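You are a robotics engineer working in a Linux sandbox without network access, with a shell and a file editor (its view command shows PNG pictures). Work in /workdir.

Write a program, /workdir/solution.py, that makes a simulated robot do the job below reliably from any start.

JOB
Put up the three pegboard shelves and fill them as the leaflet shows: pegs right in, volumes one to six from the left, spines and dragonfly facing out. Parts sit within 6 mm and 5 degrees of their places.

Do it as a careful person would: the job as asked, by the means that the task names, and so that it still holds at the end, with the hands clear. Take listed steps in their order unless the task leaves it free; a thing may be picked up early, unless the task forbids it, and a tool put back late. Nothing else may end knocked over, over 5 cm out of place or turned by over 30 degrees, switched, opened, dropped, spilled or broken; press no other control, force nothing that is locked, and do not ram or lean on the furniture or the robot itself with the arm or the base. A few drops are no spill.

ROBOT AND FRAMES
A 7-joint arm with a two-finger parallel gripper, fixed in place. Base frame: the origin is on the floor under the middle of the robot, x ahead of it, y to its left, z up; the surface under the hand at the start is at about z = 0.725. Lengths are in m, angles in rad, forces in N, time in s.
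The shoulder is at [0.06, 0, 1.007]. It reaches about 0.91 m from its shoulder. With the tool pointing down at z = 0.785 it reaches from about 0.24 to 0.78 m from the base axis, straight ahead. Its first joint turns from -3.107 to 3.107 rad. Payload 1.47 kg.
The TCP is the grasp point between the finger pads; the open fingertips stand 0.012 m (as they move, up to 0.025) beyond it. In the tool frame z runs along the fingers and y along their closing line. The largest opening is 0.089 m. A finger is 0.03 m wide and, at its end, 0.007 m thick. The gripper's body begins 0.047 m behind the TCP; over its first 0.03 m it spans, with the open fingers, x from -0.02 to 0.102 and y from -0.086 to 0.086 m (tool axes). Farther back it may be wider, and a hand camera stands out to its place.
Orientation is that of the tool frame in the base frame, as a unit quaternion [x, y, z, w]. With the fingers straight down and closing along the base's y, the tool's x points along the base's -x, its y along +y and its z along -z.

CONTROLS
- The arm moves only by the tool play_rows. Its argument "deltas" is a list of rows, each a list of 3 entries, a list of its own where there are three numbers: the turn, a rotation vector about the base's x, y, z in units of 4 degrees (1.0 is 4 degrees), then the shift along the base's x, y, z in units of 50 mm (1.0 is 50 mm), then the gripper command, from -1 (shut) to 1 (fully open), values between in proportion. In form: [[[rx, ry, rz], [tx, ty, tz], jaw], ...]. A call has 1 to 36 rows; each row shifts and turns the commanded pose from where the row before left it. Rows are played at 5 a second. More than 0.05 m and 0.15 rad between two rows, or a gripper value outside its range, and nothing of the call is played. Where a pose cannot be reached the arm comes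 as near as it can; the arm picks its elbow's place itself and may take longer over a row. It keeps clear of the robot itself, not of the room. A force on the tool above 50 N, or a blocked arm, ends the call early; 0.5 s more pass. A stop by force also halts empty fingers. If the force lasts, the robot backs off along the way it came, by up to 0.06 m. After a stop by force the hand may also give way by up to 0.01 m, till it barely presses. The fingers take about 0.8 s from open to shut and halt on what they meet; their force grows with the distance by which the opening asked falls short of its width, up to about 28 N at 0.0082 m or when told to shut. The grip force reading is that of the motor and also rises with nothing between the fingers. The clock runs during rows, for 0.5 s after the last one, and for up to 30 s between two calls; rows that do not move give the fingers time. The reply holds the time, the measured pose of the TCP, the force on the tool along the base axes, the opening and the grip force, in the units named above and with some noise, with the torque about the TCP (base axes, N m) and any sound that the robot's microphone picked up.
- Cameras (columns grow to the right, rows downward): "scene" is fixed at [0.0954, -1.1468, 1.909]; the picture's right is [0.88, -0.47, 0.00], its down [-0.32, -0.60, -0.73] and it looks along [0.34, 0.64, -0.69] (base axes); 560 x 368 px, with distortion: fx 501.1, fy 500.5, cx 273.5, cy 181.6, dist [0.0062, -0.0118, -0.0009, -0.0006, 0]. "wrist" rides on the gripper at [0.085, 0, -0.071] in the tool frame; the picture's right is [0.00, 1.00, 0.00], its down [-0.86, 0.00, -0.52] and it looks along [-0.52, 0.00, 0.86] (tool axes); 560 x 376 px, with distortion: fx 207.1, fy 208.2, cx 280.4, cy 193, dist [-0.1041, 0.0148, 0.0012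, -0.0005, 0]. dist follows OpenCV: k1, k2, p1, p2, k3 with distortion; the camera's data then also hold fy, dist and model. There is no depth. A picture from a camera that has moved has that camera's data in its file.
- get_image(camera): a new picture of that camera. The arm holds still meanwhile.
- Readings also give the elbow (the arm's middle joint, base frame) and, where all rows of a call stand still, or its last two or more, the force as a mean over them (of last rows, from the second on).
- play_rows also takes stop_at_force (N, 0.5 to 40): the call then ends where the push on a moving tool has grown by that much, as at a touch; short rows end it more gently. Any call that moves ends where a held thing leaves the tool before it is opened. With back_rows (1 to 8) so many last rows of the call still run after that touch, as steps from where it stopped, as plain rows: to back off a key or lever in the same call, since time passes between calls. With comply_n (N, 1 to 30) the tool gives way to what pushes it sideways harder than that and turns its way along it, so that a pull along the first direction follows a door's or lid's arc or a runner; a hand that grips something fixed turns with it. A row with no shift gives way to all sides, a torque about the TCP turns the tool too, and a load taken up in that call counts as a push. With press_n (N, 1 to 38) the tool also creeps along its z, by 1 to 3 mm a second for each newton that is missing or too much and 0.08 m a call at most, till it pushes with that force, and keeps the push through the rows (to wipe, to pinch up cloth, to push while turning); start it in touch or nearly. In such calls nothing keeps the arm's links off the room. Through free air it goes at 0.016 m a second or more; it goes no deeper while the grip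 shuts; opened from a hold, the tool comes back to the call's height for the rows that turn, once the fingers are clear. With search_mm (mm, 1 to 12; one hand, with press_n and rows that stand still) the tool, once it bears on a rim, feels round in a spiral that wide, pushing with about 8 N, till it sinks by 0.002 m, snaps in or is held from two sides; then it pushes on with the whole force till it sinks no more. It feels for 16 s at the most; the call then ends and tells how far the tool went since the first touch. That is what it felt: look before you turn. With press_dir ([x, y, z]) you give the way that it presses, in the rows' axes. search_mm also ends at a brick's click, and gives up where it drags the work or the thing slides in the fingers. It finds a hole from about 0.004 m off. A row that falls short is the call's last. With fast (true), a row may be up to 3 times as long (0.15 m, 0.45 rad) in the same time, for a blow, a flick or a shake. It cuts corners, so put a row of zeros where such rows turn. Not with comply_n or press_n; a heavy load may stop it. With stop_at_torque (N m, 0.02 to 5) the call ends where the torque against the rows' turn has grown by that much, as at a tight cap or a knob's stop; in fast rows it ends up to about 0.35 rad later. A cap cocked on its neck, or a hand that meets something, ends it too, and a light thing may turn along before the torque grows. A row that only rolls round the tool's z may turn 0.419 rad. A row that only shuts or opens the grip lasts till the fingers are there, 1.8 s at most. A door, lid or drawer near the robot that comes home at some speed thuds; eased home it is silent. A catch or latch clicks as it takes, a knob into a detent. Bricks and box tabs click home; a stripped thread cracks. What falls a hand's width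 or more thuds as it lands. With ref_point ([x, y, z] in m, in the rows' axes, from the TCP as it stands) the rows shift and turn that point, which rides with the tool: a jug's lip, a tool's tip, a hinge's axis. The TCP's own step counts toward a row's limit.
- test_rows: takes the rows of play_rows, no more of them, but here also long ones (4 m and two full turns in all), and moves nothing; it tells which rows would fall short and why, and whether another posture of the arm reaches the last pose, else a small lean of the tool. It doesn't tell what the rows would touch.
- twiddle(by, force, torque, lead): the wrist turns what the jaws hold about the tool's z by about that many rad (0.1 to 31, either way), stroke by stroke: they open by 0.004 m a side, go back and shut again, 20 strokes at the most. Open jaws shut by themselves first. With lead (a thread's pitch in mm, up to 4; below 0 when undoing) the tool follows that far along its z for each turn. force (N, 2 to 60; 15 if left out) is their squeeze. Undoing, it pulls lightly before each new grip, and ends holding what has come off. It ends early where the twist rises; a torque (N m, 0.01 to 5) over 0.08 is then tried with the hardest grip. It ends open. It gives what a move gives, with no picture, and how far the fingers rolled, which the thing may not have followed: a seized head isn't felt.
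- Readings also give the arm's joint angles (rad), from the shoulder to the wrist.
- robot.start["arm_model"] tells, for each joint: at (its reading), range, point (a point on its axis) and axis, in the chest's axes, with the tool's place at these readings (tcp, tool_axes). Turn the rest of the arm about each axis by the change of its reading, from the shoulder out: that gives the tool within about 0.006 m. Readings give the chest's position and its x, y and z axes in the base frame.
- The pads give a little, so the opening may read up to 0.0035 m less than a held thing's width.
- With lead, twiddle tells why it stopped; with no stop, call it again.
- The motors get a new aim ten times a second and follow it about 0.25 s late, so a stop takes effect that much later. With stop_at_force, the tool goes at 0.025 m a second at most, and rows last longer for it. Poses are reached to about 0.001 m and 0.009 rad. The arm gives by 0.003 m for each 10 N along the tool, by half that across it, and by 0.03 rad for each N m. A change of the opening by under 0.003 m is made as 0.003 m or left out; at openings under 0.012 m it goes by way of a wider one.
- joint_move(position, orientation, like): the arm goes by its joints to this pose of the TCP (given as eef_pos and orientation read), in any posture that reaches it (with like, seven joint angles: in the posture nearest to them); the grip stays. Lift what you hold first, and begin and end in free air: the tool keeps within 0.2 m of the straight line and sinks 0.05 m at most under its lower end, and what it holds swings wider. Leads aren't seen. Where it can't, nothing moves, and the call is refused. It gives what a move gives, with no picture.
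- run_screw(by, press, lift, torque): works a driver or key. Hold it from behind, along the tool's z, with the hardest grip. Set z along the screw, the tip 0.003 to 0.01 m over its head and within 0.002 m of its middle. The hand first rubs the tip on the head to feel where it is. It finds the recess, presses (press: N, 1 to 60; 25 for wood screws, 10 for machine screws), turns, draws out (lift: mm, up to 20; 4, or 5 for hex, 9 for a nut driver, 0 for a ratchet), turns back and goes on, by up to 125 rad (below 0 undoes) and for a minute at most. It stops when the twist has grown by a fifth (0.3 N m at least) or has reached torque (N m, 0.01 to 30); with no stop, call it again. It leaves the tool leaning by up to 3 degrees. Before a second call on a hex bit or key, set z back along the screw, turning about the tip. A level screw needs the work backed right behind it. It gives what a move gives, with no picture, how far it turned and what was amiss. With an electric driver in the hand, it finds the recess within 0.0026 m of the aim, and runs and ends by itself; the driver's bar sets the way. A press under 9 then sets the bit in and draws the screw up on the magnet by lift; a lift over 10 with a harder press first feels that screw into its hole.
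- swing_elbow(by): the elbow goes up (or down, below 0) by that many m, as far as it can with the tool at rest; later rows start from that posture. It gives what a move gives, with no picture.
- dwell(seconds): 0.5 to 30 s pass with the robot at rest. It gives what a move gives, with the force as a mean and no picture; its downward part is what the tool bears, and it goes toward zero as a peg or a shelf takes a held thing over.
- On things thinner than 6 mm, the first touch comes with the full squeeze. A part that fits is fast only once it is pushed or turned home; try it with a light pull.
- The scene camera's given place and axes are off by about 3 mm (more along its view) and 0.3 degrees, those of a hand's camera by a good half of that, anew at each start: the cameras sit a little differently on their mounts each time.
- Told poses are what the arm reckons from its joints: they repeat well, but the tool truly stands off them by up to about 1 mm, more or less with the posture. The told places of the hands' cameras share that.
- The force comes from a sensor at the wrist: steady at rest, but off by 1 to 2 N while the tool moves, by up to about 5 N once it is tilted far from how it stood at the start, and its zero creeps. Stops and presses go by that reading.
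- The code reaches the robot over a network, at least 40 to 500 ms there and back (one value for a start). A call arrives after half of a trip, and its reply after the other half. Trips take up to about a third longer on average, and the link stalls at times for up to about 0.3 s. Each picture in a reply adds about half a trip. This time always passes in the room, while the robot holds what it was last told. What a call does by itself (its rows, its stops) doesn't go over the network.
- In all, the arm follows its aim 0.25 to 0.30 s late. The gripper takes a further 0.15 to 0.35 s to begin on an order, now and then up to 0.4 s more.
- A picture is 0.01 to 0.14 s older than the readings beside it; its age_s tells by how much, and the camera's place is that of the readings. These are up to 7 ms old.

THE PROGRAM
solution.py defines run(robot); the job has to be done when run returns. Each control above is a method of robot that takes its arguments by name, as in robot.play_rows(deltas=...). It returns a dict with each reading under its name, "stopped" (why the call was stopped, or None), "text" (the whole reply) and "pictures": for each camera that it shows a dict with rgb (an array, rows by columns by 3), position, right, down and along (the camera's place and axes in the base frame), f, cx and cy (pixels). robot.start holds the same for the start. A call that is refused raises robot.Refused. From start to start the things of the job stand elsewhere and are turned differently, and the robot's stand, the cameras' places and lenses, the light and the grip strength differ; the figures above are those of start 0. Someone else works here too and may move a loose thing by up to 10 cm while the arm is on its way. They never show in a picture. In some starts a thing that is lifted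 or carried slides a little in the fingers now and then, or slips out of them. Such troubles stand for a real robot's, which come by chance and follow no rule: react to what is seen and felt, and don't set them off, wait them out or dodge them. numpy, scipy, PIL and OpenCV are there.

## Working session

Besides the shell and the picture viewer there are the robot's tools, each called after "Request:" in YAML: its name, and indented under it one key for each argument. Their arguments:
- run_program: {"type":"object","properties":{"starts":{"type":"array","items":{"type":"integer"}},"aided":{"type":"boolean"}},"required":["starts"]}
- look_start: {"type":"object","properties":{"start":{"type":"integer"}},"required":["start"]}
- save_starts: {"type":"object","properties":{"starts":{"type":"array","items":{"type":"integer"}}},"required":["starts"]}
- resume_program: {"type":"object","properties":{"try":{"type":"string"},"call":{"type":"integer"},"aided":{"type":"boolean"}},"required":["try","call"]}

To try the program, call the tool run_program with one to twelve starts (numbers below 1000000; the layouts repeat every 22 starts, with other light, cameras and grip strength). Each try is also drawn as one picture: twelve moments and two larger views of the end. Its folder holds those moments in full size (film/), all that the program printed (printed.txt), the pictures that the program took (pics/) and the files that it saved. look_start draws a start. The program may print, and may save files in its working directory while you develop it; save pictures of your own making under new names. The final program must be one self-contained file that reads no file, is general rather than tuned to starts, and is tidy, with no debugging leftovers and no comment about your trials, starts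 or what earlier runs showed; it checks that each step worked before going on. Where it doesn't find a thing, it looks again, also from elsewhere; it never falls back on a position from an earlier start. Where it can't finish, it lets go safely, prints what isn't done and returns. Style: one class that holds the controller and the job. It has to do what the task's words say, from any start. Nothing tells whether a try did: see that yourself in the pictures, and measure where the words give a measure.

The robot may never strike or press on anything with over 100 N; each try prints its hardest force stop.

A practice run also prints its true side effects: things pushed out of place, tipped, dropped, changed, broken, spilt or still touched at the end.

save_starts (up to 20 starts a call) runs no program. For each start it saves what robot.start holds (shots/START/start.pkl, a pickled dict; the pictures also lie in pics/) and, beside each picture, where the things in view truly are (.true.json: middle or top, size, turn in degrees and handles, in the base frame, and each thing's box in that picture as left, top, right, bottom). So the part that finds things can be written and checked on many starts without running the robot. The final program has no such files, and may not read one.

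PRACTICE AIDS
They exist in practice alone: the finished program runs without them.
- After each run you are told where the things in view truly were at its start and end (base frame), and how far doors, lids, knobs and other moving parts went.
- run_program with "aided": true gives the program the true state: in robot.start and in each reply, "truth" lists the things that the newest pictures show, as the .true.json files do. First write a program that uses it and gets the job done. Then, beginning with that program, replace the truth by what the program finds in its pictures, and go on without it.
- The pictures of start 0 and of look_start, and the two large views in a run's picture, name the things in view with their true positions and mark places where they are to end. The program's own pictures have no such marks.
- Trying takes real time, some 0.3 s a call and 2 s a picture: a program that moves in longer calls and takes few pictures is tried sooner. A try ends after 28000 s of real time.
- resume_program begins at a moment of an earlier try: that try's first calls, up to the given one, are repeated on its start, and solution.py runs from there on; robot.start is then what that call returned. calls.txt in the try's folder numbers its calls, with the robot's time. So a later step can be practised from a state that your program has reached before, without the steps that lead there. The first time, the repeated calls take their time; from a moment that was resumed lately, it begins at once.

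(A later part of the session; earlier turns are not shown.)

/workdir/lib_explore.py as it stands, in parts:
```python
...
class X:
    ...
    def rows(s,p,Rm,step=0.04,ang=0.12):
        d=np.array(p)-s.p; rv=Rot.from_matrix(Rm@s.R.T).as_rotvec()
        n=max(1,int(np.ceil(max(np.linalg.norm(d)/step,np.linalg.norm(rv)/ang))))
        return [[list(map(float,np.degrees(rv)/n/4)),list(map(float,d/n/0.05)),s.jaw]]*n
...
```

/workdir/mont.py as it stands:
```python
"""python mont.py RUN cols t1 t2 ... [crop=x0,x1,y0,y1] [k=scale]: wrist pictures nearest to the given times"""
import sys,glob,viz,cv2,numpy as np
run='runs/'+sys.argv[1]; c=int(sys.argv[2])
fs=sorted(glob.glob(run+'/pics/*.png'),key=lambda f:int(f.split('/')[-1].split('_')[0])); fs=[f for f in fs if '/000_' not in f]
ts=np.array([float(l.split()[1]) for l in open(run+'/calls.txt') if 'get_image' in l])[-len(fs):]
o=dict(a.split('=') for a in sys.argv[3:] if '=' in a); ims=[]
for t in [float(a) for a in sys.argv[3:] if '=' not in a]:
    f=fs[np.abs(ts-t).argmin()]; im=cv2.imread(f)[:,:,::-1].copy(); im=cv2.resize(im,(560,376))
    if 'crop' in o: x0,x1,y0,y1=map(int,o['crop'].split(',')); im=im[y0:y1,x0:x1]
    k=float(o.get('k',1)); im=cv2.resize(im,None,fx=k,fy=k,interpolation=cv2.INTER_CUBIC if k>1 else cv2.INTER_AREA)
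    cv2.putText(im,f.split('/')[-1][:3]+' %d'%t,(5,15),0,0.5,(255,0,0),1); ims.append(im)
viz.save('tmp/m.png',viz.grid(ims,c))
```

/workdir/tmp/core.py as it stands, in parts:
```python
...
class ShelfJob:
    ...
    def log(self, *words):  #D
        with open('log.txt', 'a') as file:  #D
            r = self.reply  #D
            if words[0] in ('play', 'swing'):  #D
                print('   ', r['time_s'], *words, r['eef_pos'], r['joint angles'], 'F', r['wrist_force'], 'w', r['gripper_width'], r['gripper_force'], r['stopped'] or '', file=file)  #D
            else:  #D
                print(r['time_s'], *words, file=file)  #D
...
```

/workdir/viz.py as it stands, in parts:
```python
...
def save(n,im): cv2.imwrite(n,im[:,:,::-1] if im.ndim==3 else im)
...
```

Request:
run_program:
  starts: [440,441,442,444,445,452]
  aided: false

```text
start 440: the program ran to its end; ended at 2690 s after 1383 calls; force stops 0; side effects: none; picture: runs/034_start440/film.png
truly, at the start (base frame, m): oak peg middle [0.55, 0.108, 0.746], turned -90.0 degrees; oak peg middle [0.55, 0.062, 0.746], turned -90.0 degrees; short walnut board middle [0.54, -0.225, 0.783], turned 0.0 degrees; oak peg middle [0.55, 0.012, 0.746], turned -90.0 degrees; oak peg middle [0.55, -0.038, 0.746], turned -90.0 degrees; long walnut board middle [0.66, -0.33, 0.783], turned -90.0 degrees; oak peg middle [0.55, -0.088, 0.746], turned -90.0 degrees; oak peg middle [0.55, -0.142, 0.746], turned -90.0 degrees; short walnut board middle [0.54, -0.295, 0.783], turned 0.0 degrees; blue pocket volume middle [0.635, 0.259, 0.79], turned -91.0 degrees; green pocket volume middle [0.75, 0.36, 0.79], turned -71.0 degrees; red pocket volume middle [0.597, 0.164, 0.79], turned -87.0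 degrees; cream pocket volume middle [0.568, 0.312, 0.79], turned -102.0 degrees; teal pocket volume middle [0.545, 0.208, 0.79], turned -88.0 degrees; brown pocket volume middle [0.625, 0.412, 0.79], turned -99.0 degrees; small black bookend middle [0.467, 0.432, 0.765], turned -43.0 degrees
truly, at the end (base frame, m): oak peg middle [0.777, 0.281, 0.888], turned -90.0 degrees; oak peg middle [0.777, 0.201, 0.888], turned -91.0 degrees; short walnut board middle [0.762, 0.241, 0.9], turned 90.0 degrees; oak peg middle [0.777, 0.122, 0.808], turned -92.0 degrees; oak peg middle [0.777, -0.119, 0.808], turned -91.0 degrees; long walnut board middle [0.762, 0.002, 0.82], turned 90.0 degrees; oak peg middle [0.777, -0.2, 0.968], turned -90.0 degrees; oak peg middle [0.777, -0.281, 0.968], turned -89.0 degrees; short walnut board middle [0.762, -0.24, 0.98], turned 90.0 degrees; blue pocket volume middle [0.763, 0.06, 0.893], turned -90.0 degrees; green pocket volume middle [0.761, 0.037, 0.893], turned -90.0 degrees; red pocket volume middle [0.76, 0.012, 0.893], turned -90.0 degrees; cream pocket volume middle [0.76, -0.011, 0.893], turned -90.0 degrees; teal pocket volume middle [0.761, -0.034, 0.893], turned -90.0 degrees; brown pocket volume middle [0.76, -0.058, 0.893], turned -90.0 degrees; small black bookend middle [0.76, -0.091, 0.868], turned -90.0 degrees
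the volume 2 slipped out of the fingers
the left board slipped out of the fingers
All parts are in their places.

start 441: the program ran to its end; ended at 3126 s after 1637 calls; force stops 0; side effects: none; picture: runs/034_start441/film.png
truly, at the start (base frame, m): oak peg middle [0.55, 0.108, 0.746], turned -90.0 degrees; oak peg middle [0.55, 0.062, 0.746], turned -90.0 degrees; short walnut board middle [0.54, -0.225, 0.783], turned 0.0 degrees; oak peg middle [0.55, 0.012, 0.746], turned -90.0 degrees; oak peg middle [0.55, -0.038, 0.746], turned -90.0 degrees; long walnut board middle [0.66, -0.33, 0.783], turned -90.0 degrees; oak peg middle [0.55, -0.088, 0.746], turned -90.0 degrees; oak peg middle [0.55, -0.142, 0.746], turned -90.0 degrees; short walnut board middle [0.54, -0.295, 0.783], turned 0.0 degrees; blue pocket volume middle [0.74, 0.334, 0.79], turned -98.0 degrees; green pocket volume middle [0.544, 0.434, 0.79], turned -130.0 degrees; red pocket volume middle [0.695, 0.039, 0.79], turned -61.0 degrees; cream pocket volume middle [0.737, 0.232, 0.79], turned -117.0 degrees; teal pocket volume middle [0.628, 0.265, 0.79], turned -98.0 degrees; brown pocket volume middle [0.547, 0.349, 0.79], turned -87.0 degrees; small black bookend middle [0.353, 0.373, 0.765], turned -82.0 degrees
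truly, at the end (base frame, m): oak peg middle [0.777, 0.281, 0.888], turned -91.0 degrees; oak peg middle [0.777, 0.201, 0.888], turned -91.0 degrees; short walnut board middle [0.762, 0.241, 0.9], turned 90.0 degrees; oak peg middle [0.777, 0.121, 0.808], turned -91.0 degrees; oak peg middle [0.777, -0.119, 0.808], turned -91.0 degrees; long walnut board middle [0.762, 0.002, 0.82], turned 90.0 degrees; oak peg middle [0.777, -0.2, 0.968], turned -91.0 degrees; oak peg middle [0.777, -0.281, 0.968], turned -89.0 degrees; short walnut board middle [0.762, -0.239, 0.98], turned 90.0 degrees; blue pocket volume middle [0.762, 0.059, 0.893], turned -90.0 degrees; green pocket volume middle [0.761, 0.035, 0.893], turned -90.0 degrees; red pocket volume middle [0.761, 0.013, 0.893], turned -90.0 degrees; cream pocket volume middle [0.761, -0.011, 0.893], turned -90.0 degrees; teal pocket volume middle [0.76, -0.034, 0.893], turned -90.0 degrees; brown pocket volume middle [0.76, -0.057, 0.893], turned -90.0 degrees; small black bookend middle [0.76, -0.091, 0.868], turned -90.0 degrees
the volume 5 slipped out of the fingers
the frame slipped out of the fingers
the frame slipped out of the fingers
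the frame slipped out of the fingers
All parts are in their places.

start 442: the program ran to its end; ended at 2013 s after 1115 calls; force stops 0; side effects: none; picture: runs/034_start442/film.png
truly, at the start (base frame, m): oak peg middle [0.55, 0.158, 0.746], turned -90.0 degrees; oak peg middle [0.55, 0.112, 0.746], turned -90.0 degrees; short walnut board middle [0.54, -0.175, 0.783], turned 0.0 degrees; oak peg middle [0.55, 0.062, 0.746], turned -90.0 degrees; oak peg middle [0.55, 0.012, 0.746], turned -90.0 degrees; long walnut board middle [0.66, -0.28, 0.783], turned -90.0 degrees; oak peg middle [0.55, -0.038, 0.746], turned -90.0 degrees; oak peg middle [0.55, -0.092, 0.746], turned -90.0 degrees; short walnut board middle [0.54, -0.245, 0.783], turned 0.0 degrees; blue pocket volume middle [0.694, 0.321, 0.79], turned -86.0 degrees; green pocket volume middle [0.65, 0.499, 0.79], turned -111.0 degrees; red pocket volume middle [0.616, 0.208, 0.79], turned -99.0 degrees; cream pocket volume middle [0.578, 0.336, 0.79], turned -90.0 degrees; teal pocket volume middle [0.616, 0.263, 0.79], turned -103.0 degrees; brown pocket volume middle [0.718, 0.397, 0.79], turned -110.0 degrees; small black bookend middle [0.495, 0.269, 0.765], turned 100.0 degrees
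truly, at the end (base frame, m): oak peg middle [0.777, 0.331, 0.888], turned -90.0 degrees; oak peg middle [0.777, 0.251, 0.888], turned -91.0 degrees; short walnut board middle [0.762, 0.289, 0.9], turned 90.0 degrees; oak peg middle [0.777, 0.171, 0.808], turned -91.0 degrees; oak peg middle [0.777, -0.069, 0.808], turned -90.0 degrees; long walnut board middle [0.762, 0.051, 0.82], turned 90.0 degrees; oak peg middle [0.777, -0.15, 0.968], turned -90.0 degrees; oak peg middle [0.777, -0.23, 0.968], turned -89.0 degrees; short walnut board middle [0.762, -0.189, 0.98], turned 90.0 degrees; blue pocket volume middle [0.762, 0.109, 0.893], turned -90.0 degrees; green pocket volume middle [0.761, 0.085, 0.893], turned -90.0 degrees; red pocket volume middle [0.761, 0.062, 0.893], turned -90.0 degrees; cream pocket volume middle [0.76, 0.039, 0.893], turned -90.0 degrees; teal pocket volume middle [0.761, 0.015, 0.893], turned -90.0 degrees; brown pocket volume middle [0.761, -0.008, 0.893], turned -90.0 degrees; small black bookend middle [0.763, 0.14, 0.868], turned 90.0 degrees
All parts are in their places.

start 444: the program ran to its end; ended at 2330 s after 1423 calls; force stops 0; side effects: none; picture: runs/034_start444/film.png
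truly, at the start (base frame, m): oak peg middle [0.55, 0.158, 0.746], turned -90.0 degrees; oak peg middle [0.55, 0.112, 0.746], turned -90.0 degrees; short walnut board middle [0.54, -0.175, 0.783], turned 0.0 degrees; oak peg middle [0.55, 0.062, 0.746], turned -90.0 degrees; oak peg middle [0.55, 0.012, 0.746], turned -90.0 degrees; long walnut board middle [0.66, -0.28, 0.783], turned -90.0 degrees; oak peg middle [0.55, -0.038, 0.746], turned -90.0 degrees; oak peg middle [0.55, -0.092, 0.746], turned -90.0 degrees; short walnut board middle [0.54, -0.245, 0.783], turned 0.0 degrees; blue pocket volume middle [0.636, 0.318, 0.79], turned -88.0 degrees; green pocket volume middle [0.511, 0.408, 0.79], turned -104.0 degrees; red pocket volume middle [0.664, 0.211, 0.79], turned -91.0 degrees; cream pocket volume middle [0.63, 0.372, 0.79], turned -92.0 degrees; teal pocket volume middle [0.587, 0.261, 0.79], turned -89.0 degrees; brown pocket volume middle [0.729, 0.452, 0.79], turned -85.0 degrees; small black bookend middle [0.491, 0.286, 0.765], turned -159.0 degrees
truly, at the end (base frame, m): oak peg middle [0.777, 0.331, 0.888], turned -91.0 degrees; oak peg middle [0.777, 0.251, 0.888], turned -91.0 degrees; short walnut board middle [0.761, 0.29, 0.9], turned 89.0 degrees; oak peg middle [0.777, 0.171, 0.808], turned -91.0 degrees; oak peg middle [0.777, -0.069, 0.808], turned -91.0 degrees; long walnut board middle [0.762, 0.05, 0.82], turned 90.0 degrees; oak peg middle [0.777, -0.149, 0.968], turned -91.0 degrees; oak peg middle [0.777, -0.229, 0.968], turned -90.0 degrees; short walnut board middle [0.762, -0.189, 0.98], turned 90.0 degrees; blue pocket volume middle [0.763, 0.11, 0.893], turned -90.0 degrees; green pocket volume middle [0.76, 0.086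, 0.893], turned -90.0 degrees; red pocket volume middle [0.76, 0.063, 0.893], turned -90.0 degrees; cream pocket volume middle [0.76, 0.039, 0.893], turned -90.0 degrees; teal pocket volume middle [0.759, 0.016, 0.893], turned -90.0 degrees; brown pocket volume middle [0.76, -0.008, 0.893], turned -90.0 degrees; small black bookend middle [0.76, -0.04, 0.868], turned -90.0 degrees
the volume 4 slipped out of the fingers
the volume 4 is not where it was left
the volume 6 slipped out of the fingers
All parts are in their places.

start 445: the program ran to its end; ended at 2723 s after 1409 calls; force stops 0; side effects: none; picture: runs/034_start445/film.png
truly, at the start (base frame, m): oak peg middle [0.55, 0.058, 0.746], turned -90.0 degrees; oak peg middle [0.55, 0.012, 0.746], turned -90.0 degrees; short walnut board middle [0.54, -0.275, 0.783], turned 0.0 degrees; oak peg middle [0.55, -0.038, 0.746], turned -90.0 degrees; oak peg middle [0.55, -0.088, 0.746], turned -90.0 degrees; long walnut board middle [0.66, -0.38, 0.783], turned -90.0 degrees; oak peg middle [0.55, -0.138, 0.746], turned -90.0 degrees; oak peg middle [0.55, -0.192, 0.746], turned -90.0 degrees; short walnut board middle [0.54, -0.345, 0.783], turned 0.0 degrees; blue pocket volume middle [0.717, 0.213, 0.79], turned -109.0 degrees; green pocket volume middle [0.516, 0.333, 0.79], turned -103.0 degrees; red pocket volume middle [0.691, 0.116, 0.79], turned -91.0 degrees; cream pocket volume middle [0.595, 0.252, 0.79], turned -108.0 degrees; teal pocket volume middle [0.527, 0.141, 0.79], turned -91.0 degrees; brown pocket volume middle [0.675, 0.349, 0.79], turned -126.0 degrees; small black bookend middle [0.505, 0.211, 0.765], turned 94.0 degrees
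truly, at the end (base frame, m): oak peg middle [0.777, 0.232, 0.888], turned -91.0 degrees; oak peg middle [0.777, 0.151, 0.888], turned -91.0 degrees; short walnut board middle [0.762, 0.191, 0.9], turned 90.0 degrees; oak peg middle [0.777, 0.071, 0.808], turned -91.0 degrees; oak peg middle [0.777, -0.169, 0.808], turned -91.0 degrees; long walnut board middle [0.762, -0.048, 0.82], turned 90.0 degrees; oak peg middle [0.777, -0.25, 0.968], turned -90.0 degrees; oak peg middle [0.777, -0.33, 0.968], turned -90.0 degrees; short walnut board middle [0.762, -0.289, 0.98], turned 90.0 degrees; blue pocket volume middle [0.762, 0.009, 0.893], turned -90.0 degrees; green pocket volume middle [0.76, -0.014, 0.893], turned -90.0 degrees; red pocket volume middle [0.76, -0.037, 0.893], turned -90.0 degrees; cream pocket volume middle [0.76, -0.061, 0.893], turned -90.0 degrees; teal pocket volume middle [0.76, -0.084, 0.893], turned -90.0 degrees; brown pocket volume middle [0.759, -0.107, 0.893], turned -90.0 degrees; small black bookend middle [0.763, 0.042, 0.868], turned 91.0 degrees
the volume 2 slipped out of the fingers
the frame slipped out of the fingers
All parts are in their places.

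start 452: the program ran to its end; ended at 1965 s after 1120 calls; force stops 0; side effects: none; picture: runs/034_start452/film.png
truly, at the start (base frame, m): oak peg middle [0.55, 0.058, 0.746], turned -90.0 degrees; oak peg middle [0.55, 0.012, 0.746], turned -90.0 degrees; short walnut board middle [0.54, -0.275, 0.783], turned 0.0 degrees; oak peg middle [0.55, -0.038, 0.746], turned -90.0 degrees; oak peg middle [0.55, -0.088, 0.746], turned -90.0 degrees; long walnut board middle [0.66, -0.38, 0.783], turned -90.0 degrees; oak peg middle [0.55, -0.138, 0.746], turned -90.0 degrees; oak peg middle [0.55, -0.192, 0.746], turned -90.0 degrees; short walnut board middle [0.54, -0.345, 0.783], turned 0.0 degrees; blue pocket volume middle [0.504, 0.175, 0.79], turned -65.0 degrees; green pocket volume middle [0.623, 0.365, 0.79], turned -95.0 degrees; red pocket volume middle [0.56, 0.106, 0.79], turned -96.0 degrees; cream pocket volume middle [0.687, 0.264, 0.79], turned -86.0 degrees; teal pocket volume middle [0.717, 0.119, 0.79], turned -87.0 degrees; brown pocket volume middle [0.522, 0.315, 0.79], turned -89.0 degrees; small black bookend middle [0.789, 0.248, 0.765], turned -15.0 degrees
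truly, at the end (base frame, m): oak peg middle [0.777, 0.231, 0.888], turned -90.0 degrees; oak peg middle [0.777, 0.151, 0.888], turned -91.0 degrees; short walnut board middle [0.762, 0.191, 0.9], turned 90.0 degrees; oak peg middle [0.777, 0.071, 0.808], turned -91.0 degrees; oak peg middle [0.777, -0.17, 0.808], turned -90.0 degrees; long walnut board middle [0.762, -0.049, 0.82], turned 90.0 degrees; oak peg middle [0.777, -0.251, 0.968], turned -89.0 degrees; oak peg middle [0.777, -0.331, 0.968], turned -88.0 degrees; short walnut board middle [0.762, -0.29, 0.98], turned 90.0 degrees; blue pocket volume middle [0.764, 0.008, 0.893], turned -90.0 degrees; green pocket volume middle [0.761, -0.015, 0.893], turned -90.0 degrees; red pocket volume middle [0.759, -0.038, 0.893], turned -90.0 degrees; cream pocket volume middle [0.761, -0.062, 0.893], turned -90.0 degrees; teal pocket volume middle [0.761, -0.085, 0.893], turned -89.0 degrees; brown pocket volume middle [0.761, -0.108, 0.893], turned -90.0 degrees; small black bookend middle [0.763, 0.039, 0.868], turned 90.0 degrees
All parts are in their places.
```

```bash
cd /workdir; python - <<'E'
from PIL import Image
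for n in (440,441,442,444,445,452):
    im=Image.open(f'runs/034_start{n}/film.png'); print(im.size)
E
ls runs/034_start440 runs/034_start440/film | head -40
```

```text
(1280, 1000)
(1280, 1000)
(1280, 1000)
(1280, 1000)
(1280, 1000)
(1280, 1000)
runs/034_start440:
calls.txt
film
film.png
log.txt
pics
printed.txt
solution.py
states.pkl
truths.pkl

runs/034_start440/film:
00_0s.png
01_53s.png
02_118s.png
03_262s.png
04_414s.png
05_633s.png
06_865s.png
07_1067s.png
08_1321s.png
09_1808s.png
10_2222s.png
11_2690s.png
```

View /workdir/runs/034_start441/film.png

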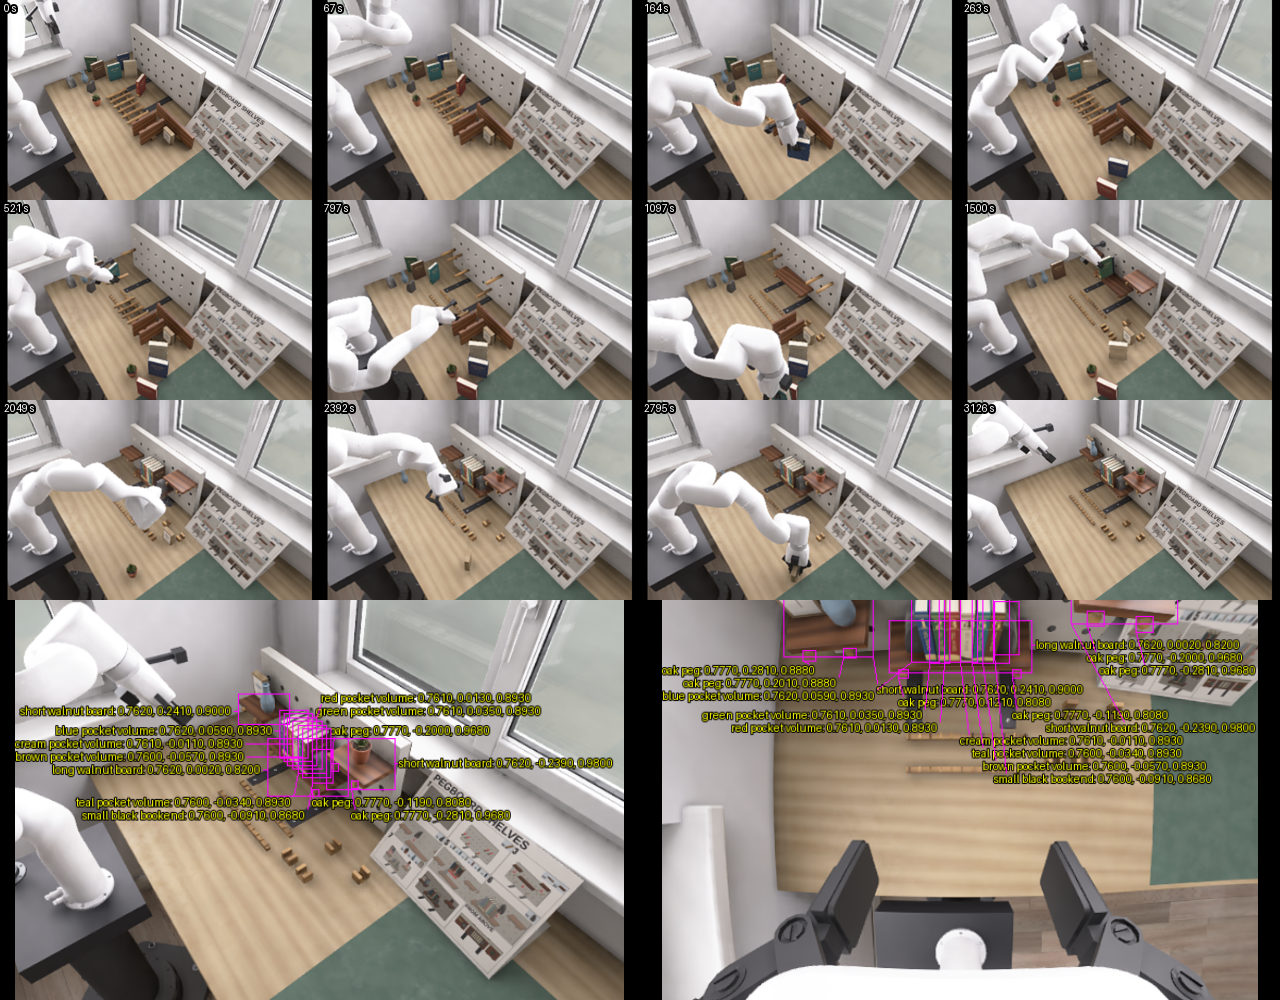

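```bash
cd /workdir && cat > t_end.py <<'E'
"""t_end.py RUN starts..: last measurements of the parts that the truth leaves out, and the closing close-ups -> tmp/m.png"""
import sys,glob,re
from PIL import Image,ImageDraw
run=sys.argv[1]; rows=[]
for n in sys.argv[2:]:
    d=f'runs/{run}_start{n}'; last={}
    for l in open(d+'/log.txt') if glob.glob(d+'/log.txt') else ():
        m=re.match(r'[\d.]+ INSPECT (.*?) \[(.*?)\]',l)
        if m: last[m.group(1)]=m.group(2)
    print(n,{k:v for k,v in last.items() if k in('left bookend','right bookend','plant','frame','vase')})
    fs=sorted((f for f in glob.glob(d+'/pics/*wrist*.png')),key=lambda f:int(f.split('/')[-1].split('_')[0]))[-6:]
    rows.append((n,[fs[k] for k in (2,3,0,1,4)]))
W,H=300,220
im=Image.new('RGB',(W*5,H*len(rows)))
for r,(n,fs) in enumerate(rows):
    for c,f in enumerate(fs): im.paste(Image.open(f).crop((160,95,400,271)).resize((W,H),Image.LANCZOS),(c*W,r*H))
    ImageDraw.Draw(im).text((3,r*H+3),n,fill='yellow')
im.save('tmp/m.png')
E
python t_end.py 034 440 441 442 444 445 452
```

```text
440 {'left bookend': ' 1.1 -0.5  0.  -0.  -0.  -0.4', 'right bookend': '-0.7 -1.6  0.  -0.   0.   0.7', 'plant': '0.9 1.2 0.  0.  0.  0. ', 'frame': ' 0.8 -0.1  0.  -0.  -0.   0.1', 'vase': ' 1.3  0.1  0.  -0.   0.  -0.1'}
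441 {'left bookend': '-0.3  0.5  0.   0.   0.  -0.3', 'right bookend': '-1.5 -0.9  0.   0.   0.   0.4', 'plant': '-1.4  0.7  0.   0.  -0.   0. ', 'frame': ' 1.1  1.3  0.  -0.  -0.   0.2', 'vase': '-0.   0.9  0.   0.  -0.   0. '}
442 {'left bookend': ' 1.3 -0.9  0.  -0.  -0.   0. ', 'right bookend': '-1.2 -1.7  0.  -0.   0.   1.6', 'plant': ' 1.5  0.7  0.   0.  -0.   0.3', 'frame': ' 1.9 -0.8  0.  -0.   0.  -0.5', 'vase': ' 2.3 -1.2  0.  -0.   0.  -0.1'}
444 {'left bookend': ' 0.2  1.2  0.   0.   0.  -0.4', 'right bookend': '-1.3 -1.1  0.  -0.   0.  -0.2', 'plant': ' 1.7  0.8  0.   0.  -0.   0.1', 'frame': ' 1.3  0.7  0.  -0.  -0.  -0.1', 'vase': ' 0.9  0.8  0.  -0.   0.   0.2'}
445 {'left bookend': ' 0.7  1.4  0.  -0.   0.   0.7', 'right bookend': '-2.1 -1.4  0.  -0.   0.   1.7', 'plant': ' 1.8  1.3  0.   0.  -0.   0.1', 'frame': ' 0.6  0.6  0.   0.  -0.   0.4', 'vase': ' 0.1  0.5  0.  -0.   0.   0.1'}
452 {'left bookend': ' 1.1 -1.8  0.  -0.   0.   0.2', 'right bookend': '-1.5 -1.8  0.   0.   0.   1.1', 'plant': '2.3 0.4 0.  0.  0.  0.1', 'frame': '-0.6 -1.5  0.  -0.  -0.  -0.3', 'vase': ' 2.   0.1  0.  -0.   0.  -0.2'}
```

View /workdir/tmp/m.png

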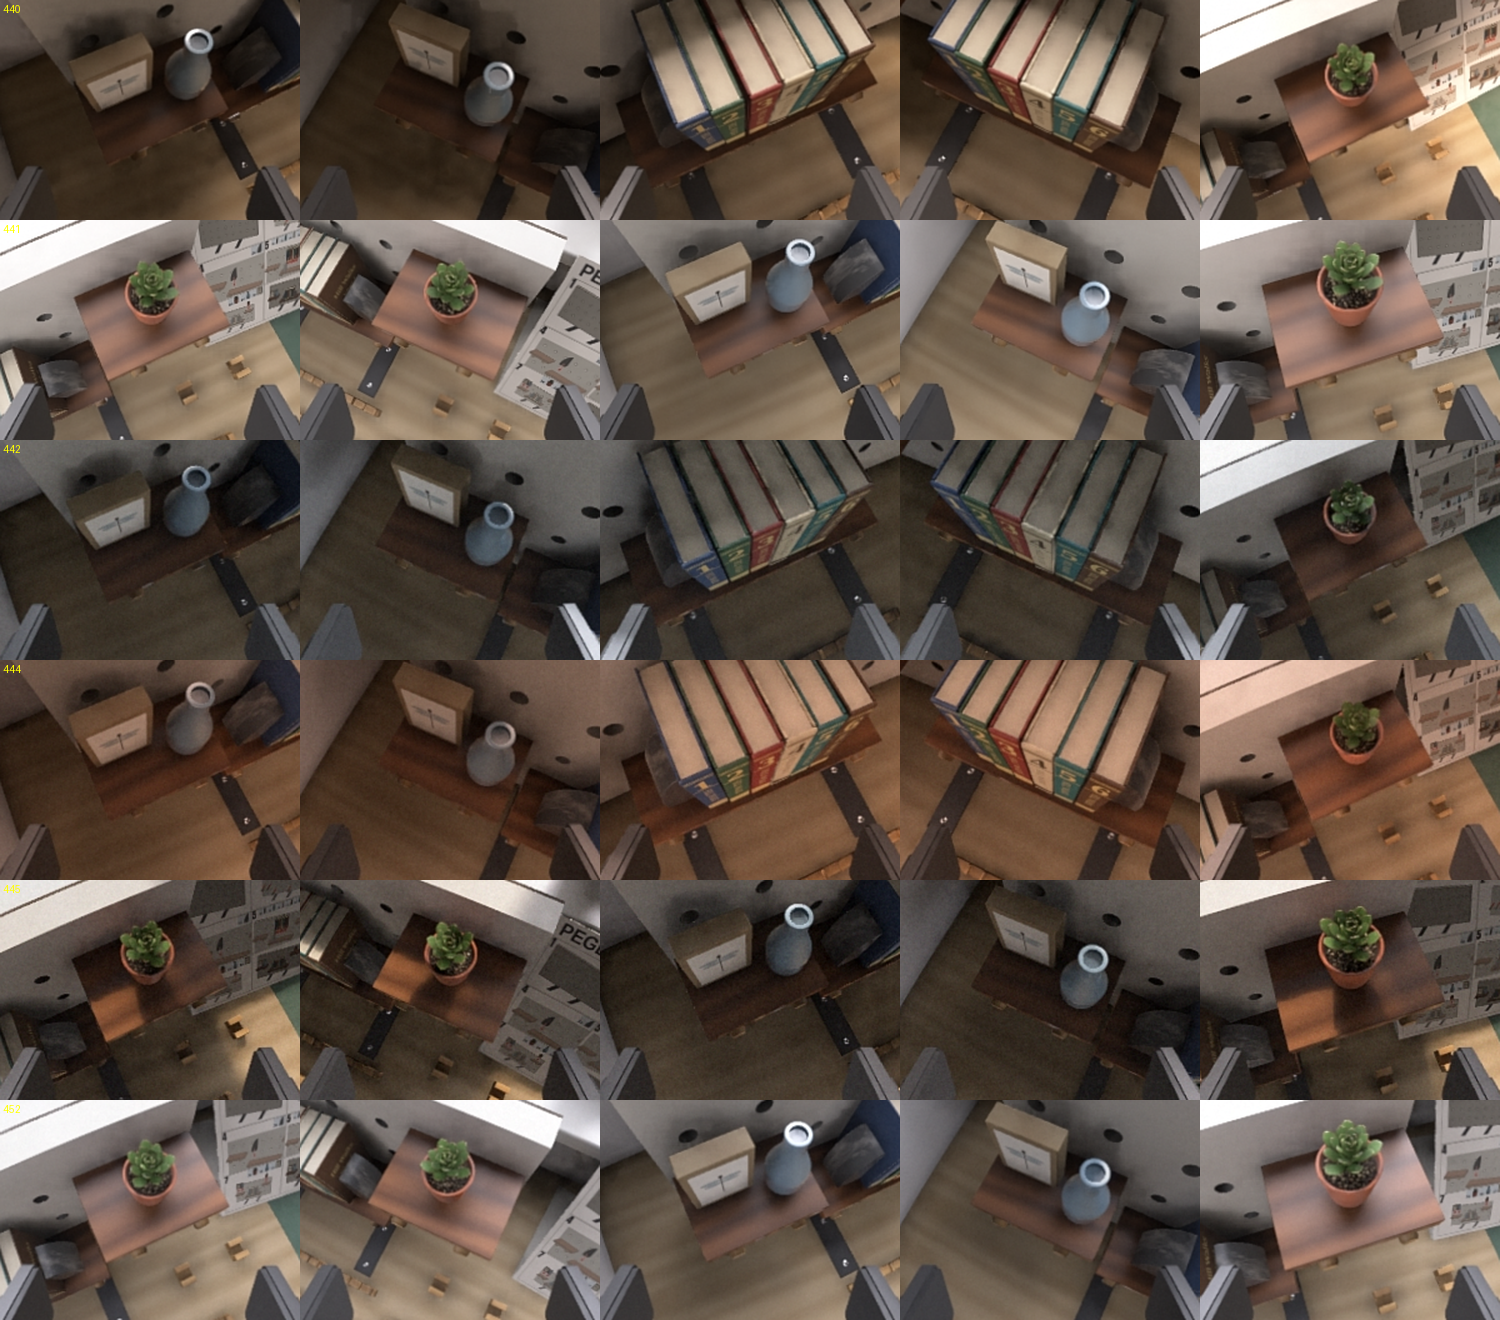

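```bash
cd /workdir && cat ev.sh; for n in 440 441 444 445; do echo "== $n"; grep -n "TROUBLE\|FOUND\|SLID\|REMEASURE\|loose " runs/034_start$n/log.txt | cut -d: -f2- | cut -c1-150 | head -32; done
```

```text
#!/bin/bash
# ev.sh RUN t0 t1 [exclude-regex]: events without moves and refits
awk -v a=$2 -v b=$3 '$1+0>=a && $1+0<=b' runs/$1/log.txt | grep -v -E "^    |refit|CHECKPOINT|found|cover|${4:-zzz}" | sed -E 's/-?0\. /0 /g; s/\. / /g; s/\.\]/]/g; s/, / /g; s/  +/ /g; s/\[ /[/g; s/ \]/]/g; s/set\(\)/-/; s/False//; s/truth//; s/pocket volume//' | cut -c1-${5:-140}
== 440
250.1 TROUBLE the volume 2 slipped out of the fingers 
278.9 FOUND volume 2 [ 0.538 -0.601  0.736] up [-0.  1. -0.] 0.61 [ 1.    0.   -0.01  0.    1.  ] 
863.2 SLID long board 1 0.27 0.39 [ 7.  4.  0. -0. -0. 12.] 
865.1 SLID long board 1 0.36 0.51 [ 3.  2.  0.  0.  0. -1.] 
1040.9 TROUBLE the left board slipped out of the fingers 
1098.4 FOUND left board [ 0.685 -0.045  0.78 ] up [-0.96  0.04  0.28] 0.52 [ 1.    0.   -0.03  0.    0.  ] 
1098.4 loose left board drag (set(), np.float64(1.1))
1098.4 CHECKPOINT loose left board
1138.8 REMEASURE left board [ 24.  -0.  -3.   2. -16.   2.] up [-1. -0.  0.] 0.45 
1205.5 REMEASURE left board [ 5. -1.  0. -0.  0.  0.] up [-1. -0.  0.] 0.51 
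1473.6 SLID left bookend 1 0.28 0.54 [ 4. -0. -4.  0.  5. -0.] 
1475.7 SLID left bookend 1 0.26 0.53 [ 4. -0. -5.  0.  5. -0.] 
1475.7 SLID left bookend 2 0.31 0.46 [ 3. -0. -4.  0.  4. -0.] 
1566.1 loose volume 2 drag ({'volume 3'}, np.float64(1.4))
1636.6 loose volume 2 drag (set(), np.float64(1.1))
1636.6 CHECKPOINT loose volume 2
1675.8 REMEASURE volume 2 [ 4. -4.  0. -0.  0. -2.] up [-0.  1.  0.] 0.67 
1675.8 loose volume 2 drag (set(), np.float64(0.3))
1675.8 CHECKPOINT loose volume 2
1718.8 REMEASURE volume 2 [12. -3.  0. -0. -0.  3.] up [ 0.  1. -0.] 0.5 
1793.0 REMEASURE volume 2 [-2.  2.  0.  0. -0.  0.] up [-0.  0.  1.] 0.57 
1824.2 SLID volume 2 1 0.54 0.69 [-1. -0. -4.  0.  6. -0.] 
1826.2 SLID volume 2 1 0.55 0.72 [-1. -0. -4.  0.  6. -0.] 
1826.2 SLID volume 2 2 0.58 0.75 [-1. -0. -4.  0.  6. -0.] 
== 441
216.8 SLID volume 3 1 0.4 0.59 [  2.   0. -22.  -0.   1.  -0.] 
219.0 SLID volume 3 1 0.38 0.6 [  2.   1. -17.   1.  -2.   0.] 
219.0 SLID volume 3 2 0.32 0.51 [  1.  -0. -17.   0.  -1.   0.] 
279.8 SLID volume 4 1 0.35 0.61 [ 10.   0. -35.   0.   0.   0.] 
281.9 SLID volume 4 1 0.36 0.59 [  8.   1. -34.   0.   0.   0.] 
281.9 SLID volume 4 2 0.39 0.61 [  9.   1. -34.   0.   0.   0.] 
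292.0 SLID volume 4 1 0.39 0.54 [-1.  1. -6.  2.  2.  0.] 
294.8 SLID volume 4 1 0.39 0.57 [-2.  2. -5.  2.  2.  0.] 
294.8 SLID volume 4 2 0.44 0.57 [-2.  2. -5.  2.  2.  0.] 
971.5 TROUBLE the volume 5 slipped out of the fingers 
1053.8 FOUND volume 5 [0.603 0.196 0.79 ] up [-0. -0.  1.] 0.71 [ 1.    0.   -0.06  0.    1.  ] 
1130.4 REMEASURE volume 5 [-1.  4.  0. -0. -0.  0.] up [ 0. -0.  1.] 0.68 
1359.4 SLID volume 1 1 0.62 0.74 [ 2.  0.  0. -0.  0.  0.] 
1361.4 SLID volume 1 1 0.65 0.72 [ 1.  0. -0. -0.  0.  0.] 
1434.3 SLID volume 2 1 0.6 0.78 [ 0. -0. -7. -0. -0. -0.] 
1436.4 SLID volume 2 1 0.58 0.75 [ 0. -0. -7. -0. -0. -0.] 
1436.4 SLID volume 2 2 0.6 0.77 [ 0. -0. -7. -0. -0. -0.] 
1489.0 SLID volume 2 1 0.64 0.74 [ 1.  0.  0.  0.  0. -0.] 
1491.0 SLID volume 2 1 0.65 0.74 [ 1.  0. -0.  0. -0.  0.] 
1491.0 SLID volume 2 2 0.63 0.71 [ 1.  0. -0. -0.  0. -0.] 
1587.4 SLID volume 3 1 0.68 0.78 [ 1. -0. -0.  0.  0.  0.] 
1672.3 SLID volume 4 1 0.59 0.67 [ 1. -0. -1.  0. -0.  0.] 
1674.3 SLID volume 4 1 0.58 0.65 [ 1.  0.  1.  0. -0.  0.] 
1768.4 SLID volume 5 1 0.58 0.75 [ 1.  0. -3.  0.  4.  0.] 
1770.2 SLID volume 5 1 0.59 0.75 [ 1.  0. -3.  0.  4.  0.] 
1770.2 SLID volume 5 2 0.62 0.77 [ 1.  0. -3.  0.  4.  0.] 
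2009.2 SLID right bookend 1 0.45 0.59 [ 1. -0.  0.  0.  0. -0.] 
2011.2 SLID right bookend 1 0.48 0.64 [ 1. -0.  1. -0. -0.  0.] 
2203.3 TROUBLE the frame slipped out of the fingers 
2276.4 FOUND frame [0.741 0.19  0.736] up [1. 0. 0.] 0.62 [ 0.9   0.   -0.01  0.    1.  ] 
2276.4 loose frame drag (set(), np.float64(2.4))
2276.4 CHECKPOINT loose frame
== 444
227.4 TROUBLE the volume 4 slipped out of the fingers 
275.8 FOUND volume 4 [0.642 0.372 0.79 ] up [0. 0. 1.] 0.58 [ 1.    0.   -0.06  0.    1.  ] 
313.6 SLID volume 4 1 0.44 0.65 [-1.  1. -5.  1.  0. -0.] 
315.1 SLID volume 4 1 0.47 0.66 [-1.  1. -5.  1.  0. -0.] 
315.1 SLID volume 4 2 0.48 0.66 [-1.  1. -5.  1.  0. -0.] 
348.1 REMEASURE volume 4 [-1.  2.  0.  0.  0.  0.] up [-0.  0.  1.] 0.67 
869.0 SLID volume 5 1 0.37 0.63 [  1.  -0. -24.  -0.   0.  -0.] 
870.4 SLID volume 5 1 0.36 0.56 [  1.  -0. -22.   0.  -1.   0.] 
870.4 SLID volume 5 2 0.4 0.59 [  2.  -0. -22.   0.  -1.   0.] 
878.8 SLID volume 5 1 0.31 0.46 [-1.  1. -8. -0. -0. -0.] 
925.1 SLID left board 1 0.38 0.49 [-0.  1. -0. -0. -0.  0.] 
926.3 SLID left board 1 0.38 0.48 [-1.  1. -0. -0.  0.  0.] 
1283.6 SLID volume 3 1 0.64 0.77 [-1.  0. -3. -0.  4.  0.] 
1285.0 SLID volume 3 1 0.65 0.75 [-1.  0. -3. -0.  4.  0.] 
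1285.0 SLID volume 3 2 0.68 0.8 [-1.  0. -3. -0.  4.  0.] 
1361.2 SLID volume 4 1 0.25 0.54 [ -2.   5. -24.   0.   0.  -0.] 
1363.2 SLID volume 4 1 0.23 0.53 [ -2.   4. -24.   0.   0.   0.] 
1363.2 SLID volume 4 2 0.24 0.56 [ -1.   3. -24.  -2.  -1.  -0.] 
1405.6 REMEASURE volume 4 [-48.  50.  -3.  -6.   0. 174.] up [-0.03 -0.    1.  ] 0.29 
1405.6 TROUBLE the volume 4 is not where it was left 
1524.7 FOUND volume 4 [ 0.637 -0.006  0.748] up [-0.01  0.99  0.12] 0.66 [ 1.    0.   -0.02  0.    0.  ] 
1596.3 REMEASURE volume 4 [ 7.  2.  0.  0.  0. -0.] up [-0.  0.  1.] 0.67 
1631.7 SLID volume 4 1 0.49 0.64 [ 0.  0. -3. -0.  4.  0.] 
1633.1 SLID volume 4 1 0.49 0.62 [-1. -0. -3. -0.  6.  0.] 
1633.1 SLID volume 4 2 0.49 0.64 [-0.  0. -3. -0.  4.  0.] 
1794.8 TROUBLE the volume 6 slipped out of the fingers 
1846.7 FOUND volume 6 [ 0.574 -0.075  0.751] up [ 0.32  0.95 -0.01] 0.61 [ 1.    0.   -0.01 -0.    0.  ] 
1913.3 REMEASURE volume 6 [-1.  5.  0. -0. -0.  0.] up [ 0. -0.  1.] 0.62 
1940.3 SLID volume 6 1 0.68 0.75 [ 1.  0. -0. -0.  0. -0.] 
1941.8 SLID volume 6 1 0.67 0.74 [ 1.  0. -0. -0.  0. -0.] 
== 445
1037.4 SLID right board 1 0.27 0.4 [ 0.  0. -8. -0. -0. -0.] 
1039.5 SLID right board 2 0.27 0.37 [ 0.  0. -8.  0.  0.  0.] 
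1048.7 SLID right board 1 0.28 0.41 [ 8.  2.  0.  0.  0. -0.] 
1050.8 SLID right board 1 0.28 0.42 [ 8.  1.  0.  0. -0. -1.] 
1050.8 SLID right board 2 0.3 0.41 [ 8.  1.  0. -0.  0.  0.] 
1308.9 TROUBLE the volume 2 slipped out of the fingers 
1374.9 FOUND volume 2 [ 0.627 -0.094  0.749] up [-0.19  0.98 -0.02] 0.66 [ 1.    0.   -0.02  0.    0.  ] 
1374.9 loose volume 2 shove (set(), np.float64(1.9))
1374.9 CHECKPOINT loose volume 2
1423.7 REMEASURE volume 2 [-11.   1.   8.  35.   7. 174.] up [ 0.25  0.97 -0.05] 0.46 
1506.5 REMEASURE volume 2 [ 18.  -3.   0.  33. 177.   0.] up [ 0.  0. -1.] 0.73 
1581.1 REMEASURE volume 2 [ -21.   32.    0. -102.  148.    0.] up [ 1. -0. -0.] 0.3 
1660.9 REMEASURE volume 2 [  3.   1.   0.  -0.   0. 180.] up [ 0. -0.  1.] 0.74 
1980.5 SLID volume 5 1 0.7 0.77 [ 1. -0.  0. -0. -0.  0.] 
2181.4 SLID right bookend 1 0.21 0.49 [-2. -3. -7.  5. -3.  0.] 
2183.6 SLID right bookend 1 0.39 0.55 [ 1.  2. -4. -5.  3.  0.] 
2183.6 SLID right bookend 2 0.32 0.47 [-0. -1. -4.  9. -5. -0.] 
2416.2 TROUBLE the frame slipped out of the fingers 
2482.1 FOUND frame [ 0.491 -0.396  0.736] up [-1.  0. -0.] 0.63 [ 0.9   0.   -0.01  0.    1.  ] 
2570.8 REMEASURE frame [-1.  1.  0. -0. -0.  0.] up [0. 0. 1.] 0.69 
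```

```bash
cd /workdir && ./ev.sh 034_start441 2150 3000 "SLID|grip " 170 | head -50; echo; ./ev.sh 034_start445 1370 1720 "SLID|grip " 170 | head -30; echo; ./ev.sh 034_start444 1330 1410 zzz 170 | head -20
```

```text
2169.7 INSPECT plant [-1.5 0.3 0 0 0 0] True 
2169.7 plan frame (- 1.8 [0.777 0.271] '' [0.0 0.0 0.0] 'straight' [0.0 0.0 1.0] 0.016 [-5.0 0.0 2.0] [0.79 0.01 -0.62])
2190.9 learn frame [-0.2 0 0] 0.43 0.43 
2203.3 TROUBLE the frame slipped out of the fingers 
2203.3 SEEK frame [0.655 0.223 1.026]
2254.5 sighted [0.741 0.189 0.736] 0.62 0.65
2276.4 FOUND frame [0.741 0.19 0.736] up [1 0 0] 0.62 [0.9 0 -0.01 0 1] 
2276.4 plan frame None
2276.4 plan frame None
2276.4 route 6.2 [[-0.074 0.188] [-0.154 0.188] [-0.154 0.188]] plan_take -
2276.4 route 3.1 [[-0.074 0.188] [-0.204 0.188] [-0.204 0.188]] plan_take -
2276.4 loose frame drag (- np.float64(2.4))
2319.0 REMEASURE frame [4 1 0 0 0 0] up [1 0 0] 0.65 
2319.0 plan frame (- 9.2 [0.435 -0.409] 'aside' [24.0 0.0 0.0] 'straight' [0.0 0.0 1.0] 0.021 [17.0 0.0 -0.0] [0.5 -0.71 -0.5])
2349.9 learn frame [-1.8 2.6 0] 0.18 0.51 
2374.1 released off [-0.3 -0.6 1.7 0 -0.1 -0.1]
2404.3 REMEASURE frame [0 2 0 -122 133 0] up [0 0 -1] 0.61 
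2404.3 plan frame (- 10.5 [0.435 -0.469] 'aside' [0.0 0.0 0.0] 'straight' [0.0 -1.0 0.0] 0.016 [0.0 -11.0 -18.0] [-0.37 -0.34 -0.87])
2433.2 learn frame [-0.4 -0.4 0] 0.22 0.22 
2455.6 released off [0.3 0 -0.4 0.1 -0.1 0.1]
2475.3 REMEASURE frame [0 1 0 0 0 -0] up [0 -1 -0] 0.69 
2475.3 plan frame (- 1.6 [0.435 -0.469] 'aside' [0.0 0.0 0.0] 'straight' [0.0 0.0 1.0] 0.016 [0.0 -9.0 2.0] [-0.2 -0.16 -0.97])
2501.7 learn frame [1.6 1.3 0] 0.25 0.25 
2522.6 released off [0.4 -0.8 2.7 0.1 -0.1 0]
2543.7 REMEASURE frame [0 1 0 0 0 -0] up [0 0 1] 0.69 
2543.7 plan frame (- 2.6 [0.777 0.271] '' [0.0 0.0 0.0] 'straight' [0.0 0.0 1.0] 0.016 [-5.0 0.0 2.0] [0.49 -0.62 -0.62])
2566.4 learn frame [-0.1 0.1 0] 0.38 0.38 
2572.4 TROUBLE the frame slipped out of the fingers 
2573.8 SEEK frame [0.437 -0.467 0.934]
2598.1 sighted [0.355 -0.5 0.736] 0.66 0.7
2621.7 FOUND frame [0.355 -0.499 0.736] up [1 0 -0] 0.72 [1 0 -0.01 0 1] 
2621.7 plan frame (- 4.6 [0.435 -0.409] 'aside' [0.0 0.0 0.0] 'straight' [0.0 0.0 1.0] 0.016 [17.0 0.0 8.0] [-0.63 -0.59 -0.5])
2649.9 learn frame [0.6 0.6 0] 0.53 0.53 
2672.4 released off [0.5 0.2 2.2 0.2 -0.1 0]
2700.4 REMEASURE frame [0 2 0 -122 132 -0] up [0 0 -1] 0.61 
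2700.4 plan frame (- 10.5 [0.435 -0.469] 'aside' [0.0 0.0 0.0] 'straight' [0.0 -1.0 0.0] 0.016 [0.0 -11.0 -18.0] [-0.37 -0.34 -0.87])
2729.5 learn frame [0 0 0] 0.2 0.2 
2751.6 released off [0.7 -0.7 0.6 -0.1 0 -0.2]
2771.6 REMEASURE frame [-1 2 0 0 0 -0] up [0 -1 0] 0.68 
2771.6 plan frame (- 1.6 [0.435 -0.469] 'aside' [0.0 0.0 0.0] 'straight' [0.0 0.0 1.0] 0.016 [0.0 -9.0 2.0] [-0.2 -0.16 -0.97])
2798.9 learn frame [0 0 0] 0.19 0.19 
2808.3 TROUBLE the frame slipped out of the fingers 
2809.7 SEEK frame [0.437 -0.467 0.927]
2837.9 sighted [0.351 -0.345 0.736] 0.66 0.63
2854.1 refused [-1.61 -0.94 1.54 2.84 -2.6 0.04 -2.37] [0.301 -0.21 0.829]
2860.7 refused [-1.59 -0.97 1.67 2.81 1.45 0.06 -1.58] [0.384 -0.223 0.895]
2869.1 refused [-1.36 -1 1.3 2.85 -2.97 -0.17 -2.09] [0.286 -0.197 0.889]
2869.1 refused [-1.36 -1.08 1.06 2.93 -2.41 -0.19 -2.87] [0.286 -0.197 0.889]
2875.5 refused [-1.34 -0.96 1.34 2.87 0.95 -0.14 -1.27] [0.429 -0.2 1.014]
2890.5 FOUND frame [0.351 -0.345 0.736] up [1 0 -0] 0.63 [1 0 -0.01 0 1] 

1374.9 FOUND volume 2 [0.627 -0.094 0.749] up [-0.19 0.98 -0.02] 0.66 [1 0 -0.02 0 0] 
1374.9 plan volume 2 None
1374.9 plan volume 2 None
1374.9 shift 7.4 [-16 -2 -0] shove -
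1374.9 shift 6.1 [-24 -3 -0] shove -
1374.9 loose volume 2 shove (- np.float64(1.9))
1423.7 REMEASURE volume 2 [-11 1 8 35 7 174] up [0.25 0.97 -0.05] 0.46 
1423.7 plan volume 2 (- 10.4 [0.374 -0.459] 'aside' [0.0 0.0 20.0] 'straight' [0.0 0.0 1.0] 0.026 [43.0 0.0 0.0] [0.82 0.06 -0.57])
1453.9 learn volume 2 [0.2 -1.1 0] 0.32 0.32 
1477.9 released off [-0.3 0.1 1.2 0 0 0.1]
1506.5 REMEASURE volume 2 [18 -3 0 33 177 0] up [0 0 -1] 0.73 
1506.5 plan volume 2 (- 13.8 [0.374 -0.459] 'aside' [0.0 0.0 0.0] 'slanted' [-1.0 0.0 0.0] 0.016 [-9.0 0.0 -0.0] [0.98 -0.18 0.0])
1530.4 learn volume 2 [0.7 -0.1 0] 0.47 0.48 
1554.6 released off [-0.2 0.3 6.4 0.1 0.2 0.2]
1581.1 REMEASURE volume 2 [-21 32 0 -102 148 0] up [1 0 -0] 0.3 
1581.1 plan volume 2 (- 7.5 [0.374 -0.459] 'aside' [0.0 0.0 0.0] 'straight' [0.0 0.0 1.0] 0.016 [9.0 0.0 0.0] [-0.0 0.0 -1.0])
1607.1 learn volume 2 [-0.7 1 0] 0.29 0.29 
1633.1 released off [0.1 -0.1 -11.6 0 0 0.2]
1660.9 REMEASURE volume 2 [3 1 0 0 0 180] up [0 0 1] 0.74 
1660.9 plan volume 2 (- 4.9 [0.727 -0.014] '' [0.0 0.0 0.0] 'straight' [0.0 0.0 1.0] 0.016 [-40.0 0.0 34.0] [0.49 -0.09 -0.87])
1680.3 learn volume 2 [-0.4 0.1 0] 0.39 0.39 
1702.8 released off [0.1 0 -0.2 0 -0.2 0]
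1713.8 INSPECT volume 2 [-31.6 0.3 0 0 0 -0.4]  

1341.5 INSPECT volume 3 [-2.1 -0.2 0 0 0 0.2] True 
1341.5 plan volume 4 (- 7.0 [0.728 0.039] '' [0.0 0.0 0.0] 'straight' [0.0 0.0 1.0] 0.016 [-44.0 0.0 34.0] [0.33 -0.78 -0.53])
1358.2 learn volume 4 [0.3 -0.7 0] 0.49 0.49 
1361.2 SLID volume 4 1 0.25 0.54 [-2 5 -24 0 0 -0] 
1363.2 SLID volume 4 1 0.23 0.53 [-2 4 -24 0 0 0] 
1363.2 SLID volume 4 2 0.24 0.56 [-1 3 -24 -2 -1 -0] 
1372.4 grip volume 4 1 0.54 0.46 [6 0 -3 0 -4 0] 
1378.4 grip volume 4 1 0.55 0.53 [-1 0 2 0 -1 0] 
1384.0 released off [0.9 0.7 -1.1 0.1 -0.6 -0.1]
1405.6 REMEASURE volume 4 [-48 50 -3 -6 0 174] up [-0.03 0 1] 0.29 
1405.6 TROUBLE the volume 4 is not where it was left 
```

```bash
cd /workdir && python - <<'E'
import glob
from PIL import Image,ImageDraw
ims=[]
for n in (441,445,452):
    fs=sorted(glob.glob(f'runs/034_start{n}/pics/*wrist*.png'),key=lambda f:int(f.split('/')[-1].split('_')[0]))
    for f in fs[-8:-6]:
        im=Image.open(f).crop((160,95,400,271)).resize((360,264),Image.LANCZOS); ImageDraw.Draw(im).text((3,3),str(n),fill='yellow'); ims.append(im)
out=Image.new('RGB',(360*4,264*2))
for k,im in enumerate(ims): out.paste(im,((k%4)*360,(k//4)*264))
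out.save('tmp/m2.png')
E
grep get_image runs/034_start444/calls.txt | awk '$2>1355&&$2<1410{printf "%s ",$2}'; python mont.py 034_start444 4 1358 1363 1372 1378 1391 1395 1400 1405
```

```text
1358.3 1361.3 1363.2 1372.4 1378.5 1389.7 1392.9 1400.4 1403.4 1405.7 
```

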